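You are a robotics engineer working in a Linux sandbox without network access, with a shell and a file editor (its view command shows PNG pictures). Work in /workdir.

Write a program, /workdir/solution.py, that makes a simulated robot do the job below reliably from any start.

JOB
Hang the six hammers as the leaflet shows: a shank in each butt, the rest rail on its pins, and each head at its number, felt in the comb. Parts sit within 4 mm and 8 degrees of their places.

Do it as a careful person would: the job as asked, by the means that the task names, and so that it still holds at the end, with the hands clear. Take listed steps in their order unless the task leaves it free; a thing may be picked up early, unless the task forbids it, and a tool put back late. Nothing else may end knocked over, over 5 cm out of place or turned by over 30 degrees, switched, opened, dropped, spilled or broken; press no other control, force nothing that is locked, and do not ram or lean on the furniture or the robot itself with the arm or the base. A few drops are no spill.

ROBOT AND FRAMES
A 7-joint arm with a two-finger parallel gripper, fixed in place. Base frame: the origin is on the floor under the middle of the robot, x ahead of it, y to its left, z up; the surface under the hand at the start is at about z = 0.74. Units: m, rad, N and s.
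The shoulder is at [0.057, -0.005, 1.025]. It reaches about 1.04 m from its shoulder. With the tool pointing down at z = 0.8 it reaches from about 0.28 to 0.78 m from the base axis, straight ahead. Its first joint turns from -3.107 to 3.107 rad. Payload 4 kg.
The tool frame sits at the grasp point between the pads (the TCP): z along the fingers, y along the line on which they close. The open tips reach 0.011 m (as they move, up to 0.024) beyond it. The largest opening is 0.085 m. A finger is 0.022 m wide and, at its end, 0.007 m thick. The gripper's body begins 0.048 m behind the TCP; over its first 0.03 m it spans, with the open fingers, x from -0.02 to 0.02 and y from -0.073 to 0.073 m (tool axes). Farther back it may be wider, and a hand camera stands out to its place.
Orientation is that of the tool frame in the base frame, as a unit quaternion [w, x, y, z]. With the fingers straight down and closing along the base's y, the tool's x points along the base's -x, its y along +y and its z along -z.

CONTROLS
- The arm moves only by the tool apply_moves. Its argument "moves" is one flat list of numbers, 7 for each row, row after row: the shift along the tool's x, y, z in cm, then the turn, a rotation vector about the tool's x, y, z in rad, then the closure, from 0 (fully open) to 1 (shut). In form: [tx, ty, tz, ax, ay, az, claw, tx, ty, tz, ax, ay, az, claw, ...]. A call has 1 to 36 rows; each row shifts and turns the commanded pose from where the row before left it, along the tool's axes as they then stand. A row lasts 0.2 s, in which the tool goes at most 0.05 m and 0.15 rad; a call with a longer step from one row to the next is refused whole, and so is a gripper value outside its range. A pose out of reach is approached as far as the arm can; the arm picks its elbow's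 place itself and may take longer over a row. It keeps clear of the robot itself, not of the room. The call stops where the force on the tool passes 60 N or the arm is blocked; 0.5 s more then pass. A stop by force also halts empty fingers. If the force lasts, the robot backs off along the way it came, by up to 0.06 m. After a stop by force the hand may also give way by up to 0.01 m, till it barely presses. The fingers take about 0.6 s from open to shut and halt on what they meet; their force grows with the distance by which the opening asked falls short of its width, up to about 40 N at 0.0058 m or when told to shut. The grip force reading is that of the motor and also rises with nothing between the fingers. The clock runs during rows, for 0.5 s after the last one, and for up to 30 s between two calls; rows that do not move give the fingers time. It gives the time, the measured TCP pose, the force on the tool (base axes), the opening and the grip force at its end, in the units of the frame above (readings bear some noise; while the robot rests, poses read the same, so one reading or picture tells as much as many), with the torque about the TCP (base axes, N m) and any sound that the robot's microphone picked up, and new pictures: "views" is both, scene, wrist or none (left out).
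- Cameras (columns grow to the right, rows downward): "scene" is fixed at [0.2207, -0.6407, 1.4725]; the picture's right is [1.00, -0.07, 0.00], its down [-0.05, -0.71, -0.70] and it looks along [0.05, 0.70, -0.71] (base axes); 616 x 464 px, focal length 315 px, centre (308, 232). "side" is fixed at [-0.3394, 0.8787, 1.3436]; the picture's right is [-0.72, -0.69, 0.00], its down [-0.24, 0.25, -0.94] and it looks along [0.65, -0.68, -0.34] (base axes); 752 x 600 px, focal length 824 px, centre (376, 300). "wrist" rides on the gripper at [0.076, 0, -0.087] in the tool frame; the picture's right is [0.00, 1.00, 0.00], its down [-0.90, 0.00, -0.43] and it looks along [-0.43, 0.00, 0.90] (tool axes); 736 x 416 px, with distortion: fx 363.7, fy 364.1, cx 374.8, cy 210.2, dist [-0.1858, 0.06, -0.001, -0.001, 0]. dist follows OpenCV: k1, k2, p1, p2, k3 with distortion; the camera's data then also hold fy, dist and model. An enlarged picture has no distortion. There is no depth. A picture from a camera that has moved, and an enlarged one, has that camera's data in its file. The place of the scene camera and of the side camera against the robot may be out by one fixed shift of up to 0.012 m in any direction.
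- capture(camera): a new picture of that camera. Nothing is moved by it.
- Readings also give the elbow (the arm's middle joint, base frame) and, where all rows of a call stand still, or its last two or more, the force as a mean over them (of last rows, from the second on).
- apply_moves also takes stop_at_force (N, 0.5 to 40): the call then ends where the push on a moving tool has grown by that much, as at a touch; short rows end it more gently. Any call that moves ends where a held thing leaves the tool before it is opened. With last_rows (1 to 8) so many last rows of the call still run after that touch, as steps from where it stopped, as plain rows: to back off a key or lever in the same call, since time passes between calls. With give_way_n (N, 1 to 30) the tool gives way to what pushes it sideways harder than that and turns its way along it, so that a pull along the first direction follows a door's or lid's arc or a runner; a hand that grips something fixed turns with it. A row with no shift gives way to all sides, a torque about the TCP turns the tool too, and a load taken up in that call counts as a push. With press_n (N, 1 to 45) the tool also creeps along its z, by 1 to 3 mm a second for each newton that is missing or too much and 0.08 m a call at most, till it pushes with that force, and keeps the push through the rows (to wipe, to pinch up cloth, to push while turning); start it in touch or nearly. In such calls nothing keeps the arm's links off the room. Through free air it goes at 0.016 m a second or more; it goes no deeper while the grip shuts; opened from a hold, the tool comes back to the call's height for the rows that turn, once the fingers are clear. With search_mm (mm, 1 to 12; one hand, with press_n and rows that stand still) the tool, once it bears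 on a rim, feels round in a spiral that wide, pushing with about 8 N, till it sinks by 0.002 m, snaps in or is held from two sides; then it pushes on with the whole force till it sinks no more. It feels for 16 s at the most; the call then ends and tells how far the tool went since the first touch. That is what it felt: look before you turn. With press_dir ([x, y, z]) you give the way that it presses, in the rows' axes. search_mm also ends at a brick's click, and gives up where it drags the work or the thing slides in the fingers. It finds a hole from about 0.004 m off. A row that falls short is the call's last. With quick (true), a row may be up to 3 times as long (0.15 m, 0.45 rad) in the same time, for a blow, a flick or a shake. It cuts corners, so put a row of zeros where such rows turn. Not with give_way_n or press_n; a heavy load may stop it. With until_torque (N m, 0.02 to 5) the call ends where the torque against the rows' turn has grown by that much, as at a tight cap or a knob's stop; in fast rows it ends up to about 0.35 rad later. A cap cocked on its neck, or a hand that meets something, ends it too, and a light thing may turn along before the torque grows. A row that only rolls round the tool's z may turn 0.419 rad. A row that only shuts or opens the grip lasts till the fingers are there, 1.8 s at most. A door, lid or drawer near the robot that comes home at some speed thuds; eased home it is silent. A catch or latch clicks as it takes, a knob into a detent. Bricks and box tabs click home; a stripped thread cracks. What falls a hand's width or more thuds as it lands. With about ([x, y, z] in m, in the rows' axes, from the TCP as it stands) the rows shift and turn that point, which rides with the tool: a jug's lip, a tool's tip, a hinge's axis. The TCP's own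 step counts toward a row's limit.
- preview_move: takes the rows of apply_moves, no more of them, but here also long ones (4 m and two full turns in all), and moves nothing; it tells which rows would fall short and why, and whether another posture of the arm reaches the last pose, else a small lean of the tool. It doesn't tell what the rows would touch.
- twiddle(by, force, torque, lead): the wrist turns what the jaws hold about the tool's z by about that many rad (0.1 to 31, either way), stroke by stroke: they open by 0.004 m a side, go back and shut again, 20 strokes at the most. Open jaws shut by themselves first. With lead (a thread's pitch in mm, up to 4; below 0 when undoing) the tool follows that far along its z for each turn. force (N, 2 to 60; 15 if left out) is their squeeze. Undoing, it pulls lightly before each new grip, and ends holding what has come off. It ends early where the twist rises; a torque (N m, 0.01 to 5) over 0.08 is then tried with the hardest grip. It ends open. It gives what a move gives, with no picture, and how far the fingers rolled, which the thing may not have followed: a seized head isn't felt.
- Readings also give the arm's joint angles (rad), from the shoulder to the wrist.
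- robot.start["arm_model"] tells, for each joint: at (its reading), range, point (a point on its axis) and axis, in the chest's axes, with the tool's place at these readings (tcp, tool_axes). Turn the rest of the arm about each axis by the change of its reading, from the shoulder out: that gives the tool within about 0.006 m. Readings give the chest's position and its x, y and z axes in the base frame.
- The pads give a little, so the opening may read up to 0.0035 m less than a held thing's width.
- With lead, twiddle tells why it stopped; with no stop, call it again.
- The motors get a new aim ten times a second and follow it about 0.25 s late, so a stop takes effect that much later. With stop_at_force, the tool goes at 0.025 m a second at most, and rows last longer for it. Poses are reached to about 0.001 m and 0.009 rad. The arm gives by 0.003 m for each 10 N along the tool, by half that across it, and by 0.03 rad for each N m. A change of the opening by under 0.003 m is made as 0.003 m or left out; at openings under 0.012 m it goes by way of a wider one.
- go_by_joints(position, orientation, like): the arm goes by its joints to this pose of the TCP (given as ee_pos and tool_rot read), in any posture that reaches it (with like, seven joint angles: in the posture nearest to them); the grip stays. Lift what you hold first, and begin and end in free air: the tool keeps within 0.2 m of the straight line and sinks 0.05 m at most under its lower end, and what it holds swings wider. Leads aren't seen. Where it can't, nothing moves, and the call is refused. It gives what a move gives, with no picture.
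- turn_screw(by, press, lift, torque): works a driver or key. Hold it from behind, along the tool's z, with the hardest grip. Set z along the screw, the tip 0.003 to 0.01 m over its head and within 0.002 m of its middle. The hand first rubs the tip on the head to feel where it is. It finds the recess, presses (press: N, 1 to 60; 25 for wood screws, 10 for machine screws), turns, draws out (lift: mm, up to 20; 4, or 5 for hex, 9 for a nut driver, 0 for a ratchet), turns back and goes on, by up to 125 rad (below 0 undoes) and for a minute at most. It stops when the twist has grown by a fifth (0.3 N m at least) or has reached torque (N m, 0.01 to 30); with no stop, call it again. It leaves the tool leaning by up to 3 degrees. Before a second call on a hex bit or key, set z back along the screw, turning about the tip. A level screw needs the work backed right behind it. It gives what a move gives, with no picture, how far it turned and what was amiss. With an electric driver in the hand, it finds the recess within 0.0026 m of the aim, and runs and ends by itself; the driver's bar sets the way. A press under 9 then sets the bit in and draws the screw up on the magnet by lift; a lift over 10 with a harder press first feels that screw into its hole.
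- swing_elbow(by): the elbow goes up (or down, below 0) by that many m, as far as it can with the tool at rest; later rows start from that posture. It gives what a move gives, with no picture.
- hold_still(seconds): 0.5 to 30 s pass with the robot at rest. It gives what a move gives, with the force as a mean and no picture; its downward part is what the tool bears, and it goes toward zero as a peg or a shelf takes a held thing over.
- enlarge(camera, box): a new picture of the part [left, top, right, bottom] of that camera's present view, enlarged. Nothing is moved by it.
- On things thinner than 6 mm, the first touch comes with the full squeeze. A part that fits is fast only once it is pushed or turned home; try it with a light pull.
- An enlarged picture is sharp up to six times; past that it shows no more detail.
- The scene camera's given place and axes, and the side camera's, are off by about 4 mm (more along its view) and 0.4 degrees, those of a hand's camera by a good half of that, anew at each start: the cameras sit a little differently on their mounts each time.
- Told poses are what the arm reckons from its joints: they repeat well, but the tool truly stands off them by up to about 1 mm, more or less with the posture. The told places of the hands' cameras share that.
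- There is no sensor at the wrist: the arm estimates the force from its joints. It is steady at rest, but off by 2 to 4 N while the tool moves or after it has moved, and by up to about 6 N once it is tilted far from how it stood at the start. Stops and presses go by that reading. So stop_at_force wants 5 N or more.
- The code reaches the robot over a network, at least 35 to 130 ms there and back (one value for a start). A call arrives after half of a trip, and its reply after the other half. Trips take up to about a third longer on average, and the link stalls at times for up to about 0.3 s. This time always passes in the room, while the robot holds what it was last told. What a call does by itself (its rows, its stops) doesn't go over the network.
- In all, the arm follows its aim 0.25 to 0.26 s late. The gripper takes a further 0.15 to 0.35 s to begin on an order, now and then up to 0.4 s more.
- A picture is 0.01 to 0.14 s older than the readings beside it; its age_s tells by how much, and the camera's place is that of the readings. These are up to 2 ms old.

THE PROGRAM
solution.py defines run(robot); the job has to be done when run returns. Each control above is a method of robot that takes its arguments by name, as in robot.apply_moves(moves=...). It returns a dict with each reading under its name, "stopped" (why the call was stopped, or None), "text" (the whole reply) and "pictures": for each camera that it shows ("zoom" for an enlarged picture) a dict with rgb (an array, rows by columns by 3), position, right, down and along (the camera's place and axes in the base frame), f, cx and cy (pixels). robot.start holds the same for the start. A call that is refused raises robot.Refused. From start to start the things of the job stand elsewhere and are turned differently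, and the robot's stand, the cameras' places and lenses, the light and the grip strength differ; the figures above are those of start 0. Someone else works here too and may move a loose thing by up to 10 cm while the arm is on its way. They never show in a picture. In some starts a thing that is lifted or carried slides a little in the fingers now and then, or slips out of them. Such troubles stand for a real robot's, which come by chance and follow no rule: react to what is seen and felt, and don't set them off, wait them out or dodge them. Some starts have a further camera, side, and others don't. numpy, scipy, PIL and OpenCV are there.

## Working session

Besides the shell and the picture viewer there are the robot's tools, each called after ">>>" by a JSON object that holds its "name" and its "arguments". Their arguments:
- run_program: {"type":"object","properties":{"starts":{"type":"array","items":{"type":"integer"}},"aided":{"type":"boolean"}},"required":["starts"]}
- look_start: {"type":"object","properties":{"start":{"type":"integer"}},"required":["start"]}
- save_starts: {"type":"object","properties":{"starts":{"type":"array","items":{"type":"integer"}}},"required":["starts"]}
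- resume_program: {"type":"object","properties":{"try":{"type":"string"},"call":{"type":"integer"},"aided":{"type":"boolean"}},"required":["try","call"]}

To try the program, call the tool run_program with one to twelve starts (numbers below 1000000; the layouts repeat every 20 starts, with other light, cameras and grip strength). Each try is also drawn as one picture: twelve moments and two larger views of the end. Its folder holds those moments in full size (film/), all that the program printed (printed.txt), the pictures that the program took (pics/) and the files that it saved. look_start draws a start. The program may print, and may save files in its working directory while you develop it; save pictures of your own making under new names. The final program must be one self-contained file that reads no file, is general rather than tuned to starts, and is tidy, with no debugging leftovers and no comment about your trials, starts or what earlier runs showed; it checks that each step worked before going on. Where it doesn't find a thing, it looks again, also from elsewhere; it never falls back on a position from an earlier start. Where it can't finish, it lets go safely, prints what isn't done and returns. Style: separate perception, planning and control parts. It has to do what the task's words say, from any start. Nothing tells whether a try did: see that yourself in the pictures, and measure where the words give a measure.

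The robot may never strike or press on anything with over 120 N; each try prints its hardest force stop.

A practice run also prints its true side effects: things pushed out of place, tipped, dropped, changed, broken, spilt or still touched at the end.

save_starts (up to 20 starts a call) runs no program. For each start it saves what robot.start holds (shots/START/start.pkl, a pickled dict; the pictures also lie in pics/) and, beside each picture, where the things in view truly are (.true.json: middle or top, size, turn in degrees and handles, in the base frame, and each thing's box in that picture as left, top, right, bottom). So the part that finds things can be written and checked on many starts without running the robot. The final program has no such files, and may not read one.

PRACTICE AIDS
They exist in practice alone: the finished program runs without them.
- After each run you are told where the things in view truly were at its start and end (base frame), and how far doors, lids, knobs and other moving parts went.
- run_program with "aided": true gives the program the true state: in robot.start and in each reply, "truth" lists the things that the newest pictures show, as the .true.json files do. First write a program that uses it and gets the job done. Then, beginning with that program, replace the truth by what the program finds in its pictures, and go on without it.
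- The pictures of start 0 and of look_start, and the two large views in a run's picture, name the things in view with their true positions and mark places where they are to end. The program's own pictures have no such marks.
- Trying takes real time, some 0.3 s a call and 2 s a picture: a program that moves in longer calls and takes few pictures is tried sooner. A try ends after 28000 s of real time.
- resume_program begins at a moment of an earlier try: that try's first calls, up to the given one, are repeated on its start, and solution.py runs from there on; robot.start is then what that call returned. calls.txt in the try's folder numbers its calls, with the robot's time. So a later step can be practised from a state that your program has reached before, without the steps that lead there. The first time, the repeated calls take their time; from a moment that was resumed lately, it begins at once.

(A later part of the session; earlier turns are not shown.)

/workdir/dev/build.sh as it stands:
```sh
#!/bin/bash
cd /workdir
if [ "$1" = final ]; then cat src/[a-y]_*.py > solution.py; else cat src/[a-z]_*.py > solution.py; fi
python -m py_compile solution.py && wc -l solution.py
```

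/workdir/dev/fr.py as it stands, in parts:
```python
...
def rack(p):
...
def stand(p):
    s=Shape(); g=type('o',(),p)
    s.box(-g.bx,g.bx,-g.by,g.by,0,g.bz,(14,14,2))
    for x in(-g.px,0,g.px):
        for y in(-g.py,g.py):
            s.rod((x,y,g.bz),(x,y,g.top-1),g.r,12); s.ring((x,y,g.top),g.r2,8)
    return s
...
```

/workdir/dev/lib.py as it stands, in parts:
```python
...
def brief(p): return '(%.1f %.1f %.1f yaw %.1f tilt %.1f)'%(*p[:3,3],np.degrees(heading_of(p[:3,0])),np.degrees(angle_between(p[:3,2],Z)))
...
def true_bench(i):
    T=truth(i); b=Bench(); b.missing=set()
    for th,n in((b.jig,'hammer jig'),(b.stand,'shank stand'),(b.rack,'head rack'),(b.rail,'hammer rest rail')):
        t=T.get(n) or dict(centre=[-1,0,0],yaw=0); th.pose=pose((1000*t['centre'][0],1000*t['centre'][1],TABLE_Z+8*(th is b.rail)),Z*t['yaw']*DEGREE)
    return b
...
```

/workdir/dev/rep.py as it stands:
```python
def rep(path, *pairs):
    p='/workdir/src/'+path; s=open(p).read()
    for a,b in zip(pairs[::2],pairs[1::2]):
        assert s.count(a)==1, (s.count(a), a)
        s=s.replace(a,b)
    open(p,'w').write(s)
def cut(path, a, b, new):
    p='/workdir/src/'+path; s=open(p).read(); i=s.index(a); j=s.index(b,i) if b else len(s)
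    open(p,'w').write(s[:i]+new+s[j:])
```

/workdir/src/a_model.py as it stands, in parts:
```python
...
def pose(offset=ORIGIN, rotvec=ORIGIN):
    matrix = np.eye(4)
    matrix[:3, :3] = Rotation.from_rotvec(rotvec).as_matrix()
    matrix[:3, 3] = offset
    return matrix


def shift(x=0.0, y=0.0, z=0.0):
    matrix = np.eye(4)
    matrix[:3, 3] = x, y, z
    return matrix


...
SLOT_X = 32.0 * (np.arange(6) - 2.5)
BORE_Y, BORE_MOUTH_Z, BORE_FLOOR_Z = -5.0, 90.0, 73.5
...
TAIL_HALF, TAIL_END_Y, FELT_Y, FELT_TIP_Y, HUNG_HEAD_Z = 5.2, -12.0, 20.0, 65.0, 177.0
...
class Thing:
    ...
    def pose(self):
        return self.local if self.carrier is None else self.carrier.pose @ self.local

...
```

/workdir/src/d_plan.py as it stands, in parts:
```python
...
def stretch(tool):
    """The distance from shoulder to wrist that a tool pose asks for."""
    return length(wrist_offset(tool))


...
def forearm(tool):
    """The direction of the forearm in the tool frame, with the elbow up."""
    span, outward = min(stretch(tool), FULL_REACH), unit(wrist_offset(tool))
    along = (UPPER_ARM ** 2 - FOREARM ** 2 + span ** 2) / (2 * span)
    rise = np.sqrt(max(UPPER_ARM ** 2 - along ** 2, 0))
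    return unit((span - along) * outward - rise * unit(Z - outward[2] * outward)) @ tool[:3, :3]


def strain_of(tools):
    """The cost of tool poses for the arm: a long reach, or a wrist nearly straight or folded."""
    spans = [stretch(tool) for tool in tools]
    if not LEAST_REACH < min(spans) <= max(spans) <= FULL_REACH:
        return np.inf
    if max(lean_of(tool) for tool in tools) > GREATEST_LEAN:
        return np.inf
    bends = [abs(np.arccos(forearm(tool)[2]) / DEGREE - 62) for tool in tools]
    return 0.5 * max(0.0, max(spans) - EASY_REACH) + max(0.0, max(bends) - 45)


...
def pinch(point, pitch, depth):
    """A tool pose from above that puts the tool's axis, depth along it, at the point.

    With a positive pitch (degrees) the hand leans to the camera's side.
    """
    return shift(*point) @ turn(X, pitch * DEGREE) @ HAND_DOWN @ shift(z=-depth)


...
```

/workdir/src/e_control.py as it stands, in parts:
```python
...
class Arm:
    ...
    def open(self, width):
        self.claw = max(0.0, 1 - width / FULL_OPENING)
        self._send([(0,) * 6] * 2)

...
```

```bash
                bench.missing.add(part)
            except Unfindable:
                raise
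            except Setback:
                continue
        raise Setback(f"{part.name} will not go to its place")

    def inspect(self):
        """Look at the finished jig from above; a head or rail that is amiss counts as missing."""
        bench, jig = self.bench, self.bench.jig
        middle = mapped(jig.pose, 150 * Z)
        station = functools.partial(viewpoint, middle, 280, self.arm.mount, heading_of(middle))
        views = self.both_views(bench.rail, self.come_to(jig, station, jig.points))
        for part in [bench.rail, *bench.heads]:
            if not (bench.measure(part, views, (0.7, 0.7, 1, 0.01, 0.01, 0.01)) and bench.is_home(part)):
                bench.missing.add(part)

    def work(self):
        bench = self.bench
        self.survey()
        steps = [(shank, self.fetch_shank, self.place_shank) for shank in bench.shanks]
        steps.append((bench.rail, self.fetch_rail, self.place_rail))
        steps += [(head, self.fetch_head, self.place_head) for head in bench.heads]
        for step in steps:
            self.hang(*step)
        self.inspect()
        for step in steps:
            if step[0] in bench.missing:
                self.hang(*step)
        self.withdraw()

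    def withdraw(self):
        """Leave the hand empty and clear of everything."""
        arm = self.arm
        if arm.held is not None:
            self.put_back()
        arm.travel(raised(arm.pose, arm.outline() + 40 * Z))

    def undone(self):
        parts = [*self.bench.shanks, self.bench.rail, *self.bench.heads]
        return [part.name for part in parts if part.seat is None or not self.bench.is_home(part)]


def squared_in_fingers(seen, planned):
    """A part's pose in the tool frame once the shut pads have centred and squared it."""
    error = seen @ inverse(planned)
    x, _, z = error[:3, 3]
    return pose((x, 0, z), Y * rotvec_of(error)[1]) @ planned


def run(robot):
    job = Job(robot)
    try:
        job.work()
    except (Setback, robot.Refused) as reason:
        with contextlib.suppress(Setback, robot.Refused):
            job.withdraw()
        print(f"Stopped: {reason}. Not hung: {', '.join(job.undone())}.")
E
cat > /tmp/e4.py <<'E'
exec(open('/workdir/dev/rep.py').read())
rep('a_model.py','import collections\n','import collections\nimport contextlib\n')
rep('e_control.py','''class Arm:''','''class Unfindable(Setback):
    """The part at hand is out of sight or out of reach; trying again will not help."""


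class Arm:''')
import re
for f in ('e_control.py','f_job.py'):
    s=open('/workdir/src/'+f).read().replace('Unfindable','DeadEnd'); open('/workdir/src/'+f,'w').write(s)
rep('c_bench.py','Part("rest rail"','Part("the rail"')
rep('z_debug.py',
'''def mh(s,part,views,play):
    D.quiet=1; old=part.at(part.pose); q=_mh(s,part,views,play); D.quiet=0''','''def mh(s,part,views):
    D.quiet=1; old=part.at(part.pose); q=_mh(s,part,views); D.quiet=0''',
'''    c=mapped(p.pose,{'s':(0,0,52.5),'h':(0,26.5,0),'r':(0,2,0)}[p.name[0]]); key={'s':'hammer shank','h':'felt hammer head','r':'hammer rest rail'}[p.name[0]]''',
'''    c=mapped(p.pose,{'s':(0,0,52.5),'h':(0,26.5,0),'t':(0,2,0)}[p.name[0]]); key={'s':'hammer shank','h':'felt hammer head','t':'hammer rest rail'}[p.name[0]]''',
"'shift','let_go','read','recover','pick','put'","'shift','let_go','read','search','lay','put','inspect','check_'",
"lenient('hang')\n",
'''_fl=Bench.fit_loose
def fl(s,part,guess,views,colours):
    D.quiet=1; w,q=_fl(s,part,guess,views,colours); D.quiet=0; note([part.at(guess)],w,q,views,s.besides(part),None,'loose'); L('     colour %.2f at'%colours.score_at(w),(w@part.shape.spine)[:3,3],'tilt %.0f'%np.degrees(angle_between(w[:3,2],Z))); return w,q
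Bench.fit_loose=fl
_pd=Bench.pin_down
def pd(s,part,views):
    r=_pd(s,part,views); L('   PINNED',r); true_est(part); return r
Bench.pin_down=pd
''',
"t.name[-6:],q)","t.name.rjust(6)[-6:] if t.name[:5]!='shank' or 'stand' in t.name else 'shank ',q)",
"def flush():","def flush():")
cut('z_debug.py','def lenient(name)','D.truth=[]','')
E
python /tmp/e4.py; dev/build.sh; cat > dev/t10.py <<'E'
exec(open('/workdir/dev/lib.py').read())
for i in range(20):
    b=true_bench(i); b.number_shanks(); out=[]
    for h,n in zip(b.heads,(4,1,6,3,5,2)): h.name='head %d'%n; h.seat=shift(SLOT_X[n-1],BORE_Y,HUNG_HEAD_Z); h.shape=h.free_shape=head_shape(n)
    b.heads.sort(key=lambda h:h.name); t0=time.time()
    for s in b.shanks:
        p=plan_standing_shank(s.pose,b.seat(s),b.besides(s)); out.append(None if p is None else round(np.degrees(lean_of(p[1].tool)))); s.hand_to(b.jig); s.local=s.seat
    p=plan_rail(b.rail.pose,b.seat(b.rail),b.besides(b.rail)); out.append(p is not None)
    if p is None:
        sc=b.besides(b.rail)
        p=plan_rail_shift(b.rail,b.seat(b.rail),sc,lambda pts,hp: min(t.distance_to(pts*(1,1,0)+745*Z).min() for t in b.holders)>25); out.append(None if p is None else (brief(b.rail.pose),brief(p[1]@inverse(p[0].tool)),p[0].tool[:3,3].round()))
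    b.rail.hand_to(b.jig); b.rail.local=b.rail.seat
    for h in b.heads:
        g=plan_head(h.pose,b.seat(h),b.besides(h)); out.append(None if g is None else (round(np.degrees(lean_of(g.tool))),round(mapped(g.tool,9*Z)[2]))); h.hand_to(b.jig); h.local=h.seat
    print(i,*out,'%.1fs'%(time.time()-t0))
E
python dev/t10.py
```

```text
1976 solution.py
0 0 0 0 0 0 0 True (0, 0) (0, 0) (0, 0) (0, 0) (0, 0) (0, 0) 0.2s
1 0 0 0 0 0 0 True None None None None None None 0.1s
2 0 0 0 0 0 0 True None None None None None None 0.1s
3 0 0 0 0 0 0 True (0, 0) (0, 0) (0, 0) (0, 0) (0, 0) (0, 0) 0.2s
4 0 0 0 0 0 0 True (0, 0) (0, 0) (0, 0) (0, 0) (0, 0) (0, 0) 0.2s
5 22 16 12 8 6 2 False ('(745.0 -184.0 748.0 yaw 38.0 tilt 0.0)', '(660.0 -240.0 747.0 yaw 60.0 tilt 0.0)', array([ 4.,  2., 20.])) (28, 0) (14, 0) (12, 0) (10, 0) (6, 0) (4, 0) 1.1s
6 8 8 10 10 12 14 False ('(744.0 -208.0 748.0 yaw -118.0 tilt 0.0)', '(660.0 -240.0 747.0 yaw -120.0 tilt 0.0)', array([-4.,  2., 20.])) (8, 0) (8, 0) (10, 0) (10, 0) (12, 0) (14, 0) 0.8s
7 12 10 10 10 10 10 True None None None None None None 0.1s
8 0 2 4 6 8 10 True (0, 0) (2, 0) (4, 0) (6, 0) (8, 0) (10, 0) 0.2s
9 0 0 0 0 0 0 True (0, 0) (0, 0) (0, 0) (0, 0) (0, 0) (0, 0) 0.2s
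10 8 4 2 0 0 0 True (8, 0) (4, 0) (2, 0) (0, 0) (0, 0) (0, 0) 0.2s
11 0 0 0 0 0 0 True (0, 0) (0, 0) (0, 0) (0, 0) (0, 0) (0, 0) 0.2s
12 0 0 2 4 8 10 False ('(709.0 -282.0 748.0 yaw 159.0 tilt 0.0)', '(660.0 -320.0 747.0 yaw 60.0 tilt 0.0)', array([-4.,  2., 20.])) (0, 0) (0, 0) (2, 0) (4, 0) (8, 0) (10, 0) 0.7s
13 0 0 2 2 4 6 True (0, 0) (0, 0) (2, 0) (4, 0) (4, 0) (6, 0) 0.2s
14 0 0 0 0 2 4 True (0, 0) (0, 0) (0, 0) (0, 0) (2, 0) (4, 0) 0.2s
15 0 0 0 0 0 0 True (0, 0) (0, 0) (0, 0) (0, 0) (0, 0) (0, 0) 0.2s
16 0 0 0 0 0 0 True None None None None None None 0.1s
17 0 0 2 4 6 8 True (0, 0) (2, 0) (2, 0) (4, 0) (6, 0) (8, 0) 0.2s
18 0 0 0 0 0 0 True (0, 0) (0, 0) (0, 0) (0, 0) (0, 0) (0, 0) 0.2s
19 0 0 0 0 0 0 True None None None None None None 0.1s
```

```bash
cd /workdir; cat > /tmp/t.py <<'E'
exec(open('/workdir/dev/lib.py').read())
for i in (1,2,7,16,19,5):
    b=true_bench(i); print(i,brief(b.rack.pose),brief(b.stand.pose))
b=true_bench(5); seat=b.jig.pose@shift(SLOT_X[0],BORE_Y,HUNG_HEAD_Z); h=b.heads[1]
for p in range(10,34,2):
    t=[w@pinch((0,2,0),p,9) for w in (h.pose,seat,shift(z=12)@seat)]; print(p,[round(stretch(x)) for x in t],[round(np.degrees(np.arccos(forearm(x)[2]))) for x in t],strain_of(t))
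E
python /tmp/t.py
```

```text
1 (-1000.0 0.0 740.0 yaw 0.0 tilt 0.0) (526.0 303.0 740.0 yaw -92.0 tilt 0.0)
2 (-1000.0 0.0 740.0 yaw 0.0 tilt 0.0) (-1000.0 0.0 740.0 yaw 0.0 tilt 0.0)
7 (-1000.0 0.0 740.0 yaw 0.0 tilt 0.0) (-1000.0 0.0 740.0 yaw 0.0 tilt 0.0)
16 (-1000.0 0.0 740.0 yaw 0.0 tilt 0.0) (448.0 198.0 740.0 yaw -104.0 tilt 0.0)
19 (-1000.0 0.0 740.0 yaw 0.0 tilt 0.0) (559.0 149.0 740.0 yaw -100.0 tilt 0.0)
5 (538.0 32.0 740.0 yaw -95.0 tilt 0.0) (562.0 242.0 740.0 yaw -128.0 tilt 0.0)
10 [421, 758, 761] [22, 90, 91] inf
12 [411, 749, 753] [19, 89, 90] inf
14 [400, 741, 744] [15, 87, 88] inf
16 [390, 732, 736] [12, 86, 87] inf
18 [379, 724, 727] [10, 81, 83] 16.929494340817733
20 [369, 715, 719] [8, 75, 78] 14.622330717618603
22 [359, 707, 710] [7, 71, 73] 10.700956206680537
24 [349, 699, 702] [9, 67, 69] 8.010182335468421
26 [339, 690, 694] [12, 64, 65] 5.164970583889108
28 [329, 682, 685] [15, 61, 62] 1.6972423852368337
30 [319, 674, 677] [19, 58, 59] 0.0
32 [310, 666, 669] [23, 55, 56] 0.0
```

```bash
cd /workdir; python - <<'E'
exec(open('/workdir/dev/rep.py').read())
rep('d_plan.py',"+ max(0.0, max(bends) - 45)","+ 0.4 * max(0.0, max(bends) - 45)")
E
dev/build.sh
```

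```text
1976 solution.py
```

>>> {"name": "run_program", "arguments": {"starts": [56,64,26], "aided": true}}

```text
start 56: the program ran to its end; ended at 1294 s after 745 calls; force stops 0; side effects: none; picture: runs/018_start56/film.png
truly, at the start (base frame, m): hammer jig middle [0.647, -0.027, 0.828], turned -100.0 degrees; hammer shank middle [0.435, 0.243, 0.802], turned -104.0 degrees; felt hammer head middle [0.47, -0.046, 0.779], turned -84.0 degrees; hammer shank middle [0.481, 0.231, 0.802], turned -104.0 degrees; felt hammer head middle [0.483, -0.173, 0.779], turned -84.0 degrees; hammer shank middle [0.425, 0.204, 0.802], turned -104.0 degrees; felt hammer head middle [0.476, -0.11, 0.779], turned -84.0 degrees; hammer shank middle [0.471, 0.192, 0.802], turned -104.0 degrees; felt hammer head middle [0.467, -0.014, 0.779], turned -84.0 degrees; hammer shank middle [0.415, 0.165, 0.802], turned -104.0 degrees; felt hammer head middle [0.48, -0.142, 0.779], turned -84.0 degrees; hammer shank middle [0.461, 0.153, 0.802], turned -104.0 degrees; felt hammer head middle [0.473, -0.078, 0.779], turned -84.0 degrees; hammer rest rail middle [0.589, -0.311, 0.748], turned -10.0 degrees; head rack middle [0.471, -0.094, 0.761], turned -84.0 degrees
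truly, at the end (base frame, m): hammer jig middle [0.647, -0.027, 0.828], turned -100.0 degrees; hammer shank middle [0.639, -0.042, 0.866], turned -145.0 degrees; felt hammer head middle [0.68, 0.049, 0.917], turned -99.0 degrees; hammer shank middle [0.628, -0.105, 0.866], turned -144.0 degrees; felt hammer head middle [0.674, 0.017, 0.917], turned -100.0 degrees; hammer shank middle [0.649, 0.022, 0.867], turned -127.0 degrees; felt hammer head middle [0.67, -0.014, 0.917], turned -99.0 degrees; hammer shank middle [0.634, -0.073, 0.866], turned -138.0 degrees; felt hammer head middle [0.666, -0.046, 0.917], turned -100.0 degrees; hammer shank middle [0.654, 0.053, 0.866], turned -122.0 degrees; felt hammer head middle [0.66, -0.076, 0.923], turned -94.0 degrees; hammer shank middle [0.644, -0.01, 0.866], turned -126.0 degrees; felt hammer head middle [0.472, -0.077, 0.779], turned -84.0 degrees; hammer rest rail middle [0.627, -0.023, 0.866], turned -99.0 degrees; brass wing nut middle [0.645, -0.493, 0.822], turned -90.0 degrees; left pedal middle [0.597, -0.518, 0.779], turned -90.0 degrees
t=473 pic 77 call 324 setback: head 5 does not go home
t=492 pic 80 call 341 setback: head 5 does not go home
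t=518 pic 85 call 366 setback: head 5 does not go home
t=542 pic 89 call 388 setback: head 5 does not go home
t=562 pic 92 call 405 setback: head 5 does not go home
t=587 pic 96 call 426 setback: head 5 does not go home
t=615 pic 101 call 451 setback: head 5 does not sit at its place
solution.py:638: RuntimeWarning: invalid value encountered in cast
  pixels = view.project(mapped(thing.pose, corners)).astype(np.int32)
t=1292 pic 204 call 744 setback: cannot find head 5
Stopped: cannot find head 5. Not hung: head 5, head 6.
end t=1294 pics 204 calls 745

start 64: the program ran to its end; ended at 483 s after 335 calls; force stops 0; side effects: none; picture: runs/018_start64/film.png
truly, at the start (base frame, m): hammer jig middle [0.677, 0.0, 0.828], turned 88.0 degrees; hammer shank middle [0.373, 0.187, 0.802], turned -104.0 degrees; felt hammer head middle [0.481, -0.021, 0.779], turned -118.0 degrees; hammer shank middle [0.42, 0.175, 0.802], turned -104.0 degrees; felt hammer head middle [0.421, -0.134, 0.779], turned -118.0 degrees; hammer shank middle [0.363, 0.148, 0.802], turned -104.0 degrees; felt hammer head middle [0.451, -0.078, 0.779], turned -118.0 degrees; hammer shank middle [0.41, 0.136, 0.802], turned -104.0 degrees; felt hammer head middle [0.496, 0.007, 0.779], turned -118.0 degrees; hammer shank middle [0.353, 0.109, 0.802], turned -104.0 degrees; felt hammer head middle [0.436, -0.106, 0.779], turned -118.0 degrees; hammer shank middle [0.4, 0.097, 0.802], turned -104.0 degrees; felt hammer head middle [0.466, -0.049, 0.779], turned -118.0 degrees; hammer rest rail middle [0.621, -0.325, 0.748], turned -7.0 degrees; shank stand middle [0.387, 0.142, 0.755], turned -104.0 degrees; head rack middle [0.455, -0.062, 0.761], turned -118.0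 degrees
truly, at the end (base frame, m): hammer jig middle [0.677, 0.0, 0.828], turned 88.0 degrees; hammer shank middle [0.682, 0.016, 0.866], turned -134.0 degrees; felt hammer head middle [0.652, -0.079, 0.917], turned 88.0 degrees; hammer shank middle [0.684, 0.08, 0.866], turned -155.0 degrees; felt hammer head middle [0.654, -0.047, 0.917], turned 88.0 degrees; hammer shank middle [0.68, -0.048, 0.866], turned -134.0 degrees; felt hammer head middle [0.654, -0.015, 0.917], turned 88.0 degrees; hammer shank middle [0.683, 0.048, 0.866], turned -121.0 degrees; felt hammer head middle [0.656, 0.017, 0.917], turned 88.0 degrees; hammer shank middle [0.679, -0.08, 0.866], turned -133.0 degrees; felt hammer head middle [0.657, 0.049, 0.917], turned 88.0 degrees; hammer shank middle [0.681, -0.016, 0.866], turned -121.0 degrees; felt hammer head middle [0.658, 0.081, 0.917], turned 88.0 degrees; hammer rest rail middle [0.696, -0.001, 0.866], turned 88.0 degrees; leaflet middle [0.875, -0.003, 0.873], turned -91.0 degrees; head rack middle [0.455, -0.061, 0.761], turned -118.0 degrees
end t=483 pics 83 calls 335

start 26: the program ran to its end; ended at 592 s after 372 calls; force stops 0; side effects: none; picture: runs/018_start26/film.png
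truly, at the start (base frame, m): hammer jig middle [0.776, 0.104, 0.828], turned 84.0 degrees; hammer shank middle [0.523, 0.331, 0.802], turned -73.0 degrees; felt hammer head middle [0.557, 0.122, 0.779], turned -68.0 degrees; hammer shank middle [0.568, 0.345, 0.802], turned -73.0 degrees; felt hammer head middle [0.605, 0.004, 0.779], turned -68.0 degrees; hammer shank middle [0.534, 0.293, 0.802], turned -73.0 degrees; felt hammer head middle [0.581, 0.063, 0.779], turned -68.0 degrees; hammer shank middle [0.58, 0.307, 0.802], turned -73.0 degrees; felt hammer head middle [0.545, 0.152, 0.779], turned -68.0 degrees; hammer shank middle [0.546, 0.255, 0.802], turned -73.0 degrees; felt hammer head middle [0.593, 0.033, 0.779], turned -68.0 degrees; hammer shank middle [0.592, 0.269, 0.802], turned -73.0 degrees; felt hammer head middle [0.569, 0.093, 0.779], turned -68.0 degrees; hammer rest rail middle [0.744, -0.208, 0.748], turned -118.0 degrees; brass wing nut middle [0.745, -0.393, 0.822], turned -90.0 degrees; head rack middle [0.571, 0.076, 0.761], turned -68.0 degrees
truly, at the end (base frame, m): hammer jig middle [0.776, 0.104, 0.828], turned 84.0 degrees; hammer shank middle [0.779, 0.088, 0.866], turned -102.0 degrees; felt hammer head middle [0.746, 0.027, 0.917], turned 84.0 degrees; hammer shank middle [0.788, 0.183, 0.866], turned -93.0 degrees; felt hammer head middle [0.749, 0.059, 0.917], turned 84.0 degrees; hammer shank middle [0.776, 0.056, 0.866], turned -101.0 degrees; felt hammer head middle [0.752, 0.091, 0.917], turned 84.0 degrees; hammer shank middle [0.785, 0.151, 0.866], turned -92.0 degrees; felt hammer head middle [0.756, 0.123, 0.917], turned 84.0 degrees; hammer shank middle [0.772, 0.024, 0.866], turned -99.0 degrees; felt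 hammer head middle [0.759, 0.154, 0.917], turned 84.0 degrees; hammer shank middle [0.782, 0.12, 0.866], turned -89.0 degrees; felt hammer head middle [0.762, 0.186, 0.917], turned 84.0 degrees; hammer rest rail middle [0.795, 0.102, 0.866], turned 84.0 degrees; leaflet middle [0.99, 0.105, 0.873], turned -91.0 degrees; head rack middle [0.571, 0.078, 0.761], turned -68.0 degrees
end t=592 pics 95 calls 372
```

```bash
cd /workdir; ls; ls runs | tail -20; wc -l src/*; cat dev/build.sh
```

```text
__pycache__
dev
pics
runs
shots
solution.py
src
src_v17
start0
014_start29
015_start25
015_start29
016_start21
016_start34
017_start51
017_start53
017_start54
017_start55
017_start56
017_start57
017_start58
017_start59
017_start60
017_start61
017_start62
017_start64
018_start26
018_start56
018_start64
  395 src/a_model.py
  353 src/b_vision.py
  212 src/c_bench.py
  325 src/d_plan.py
  149 src/e_control.py
  452 src/f_job.py
   90 src/z_debug.py
 1976 total
#!/bin/bash
cd /workdir
if [ "$1" = final ]; then cat src/[a-y]_*.py > solution.py; else cat src/[a-z]_*.py > solution.py; fi
python -m py_compile solution.py && wc -l solution.py
```

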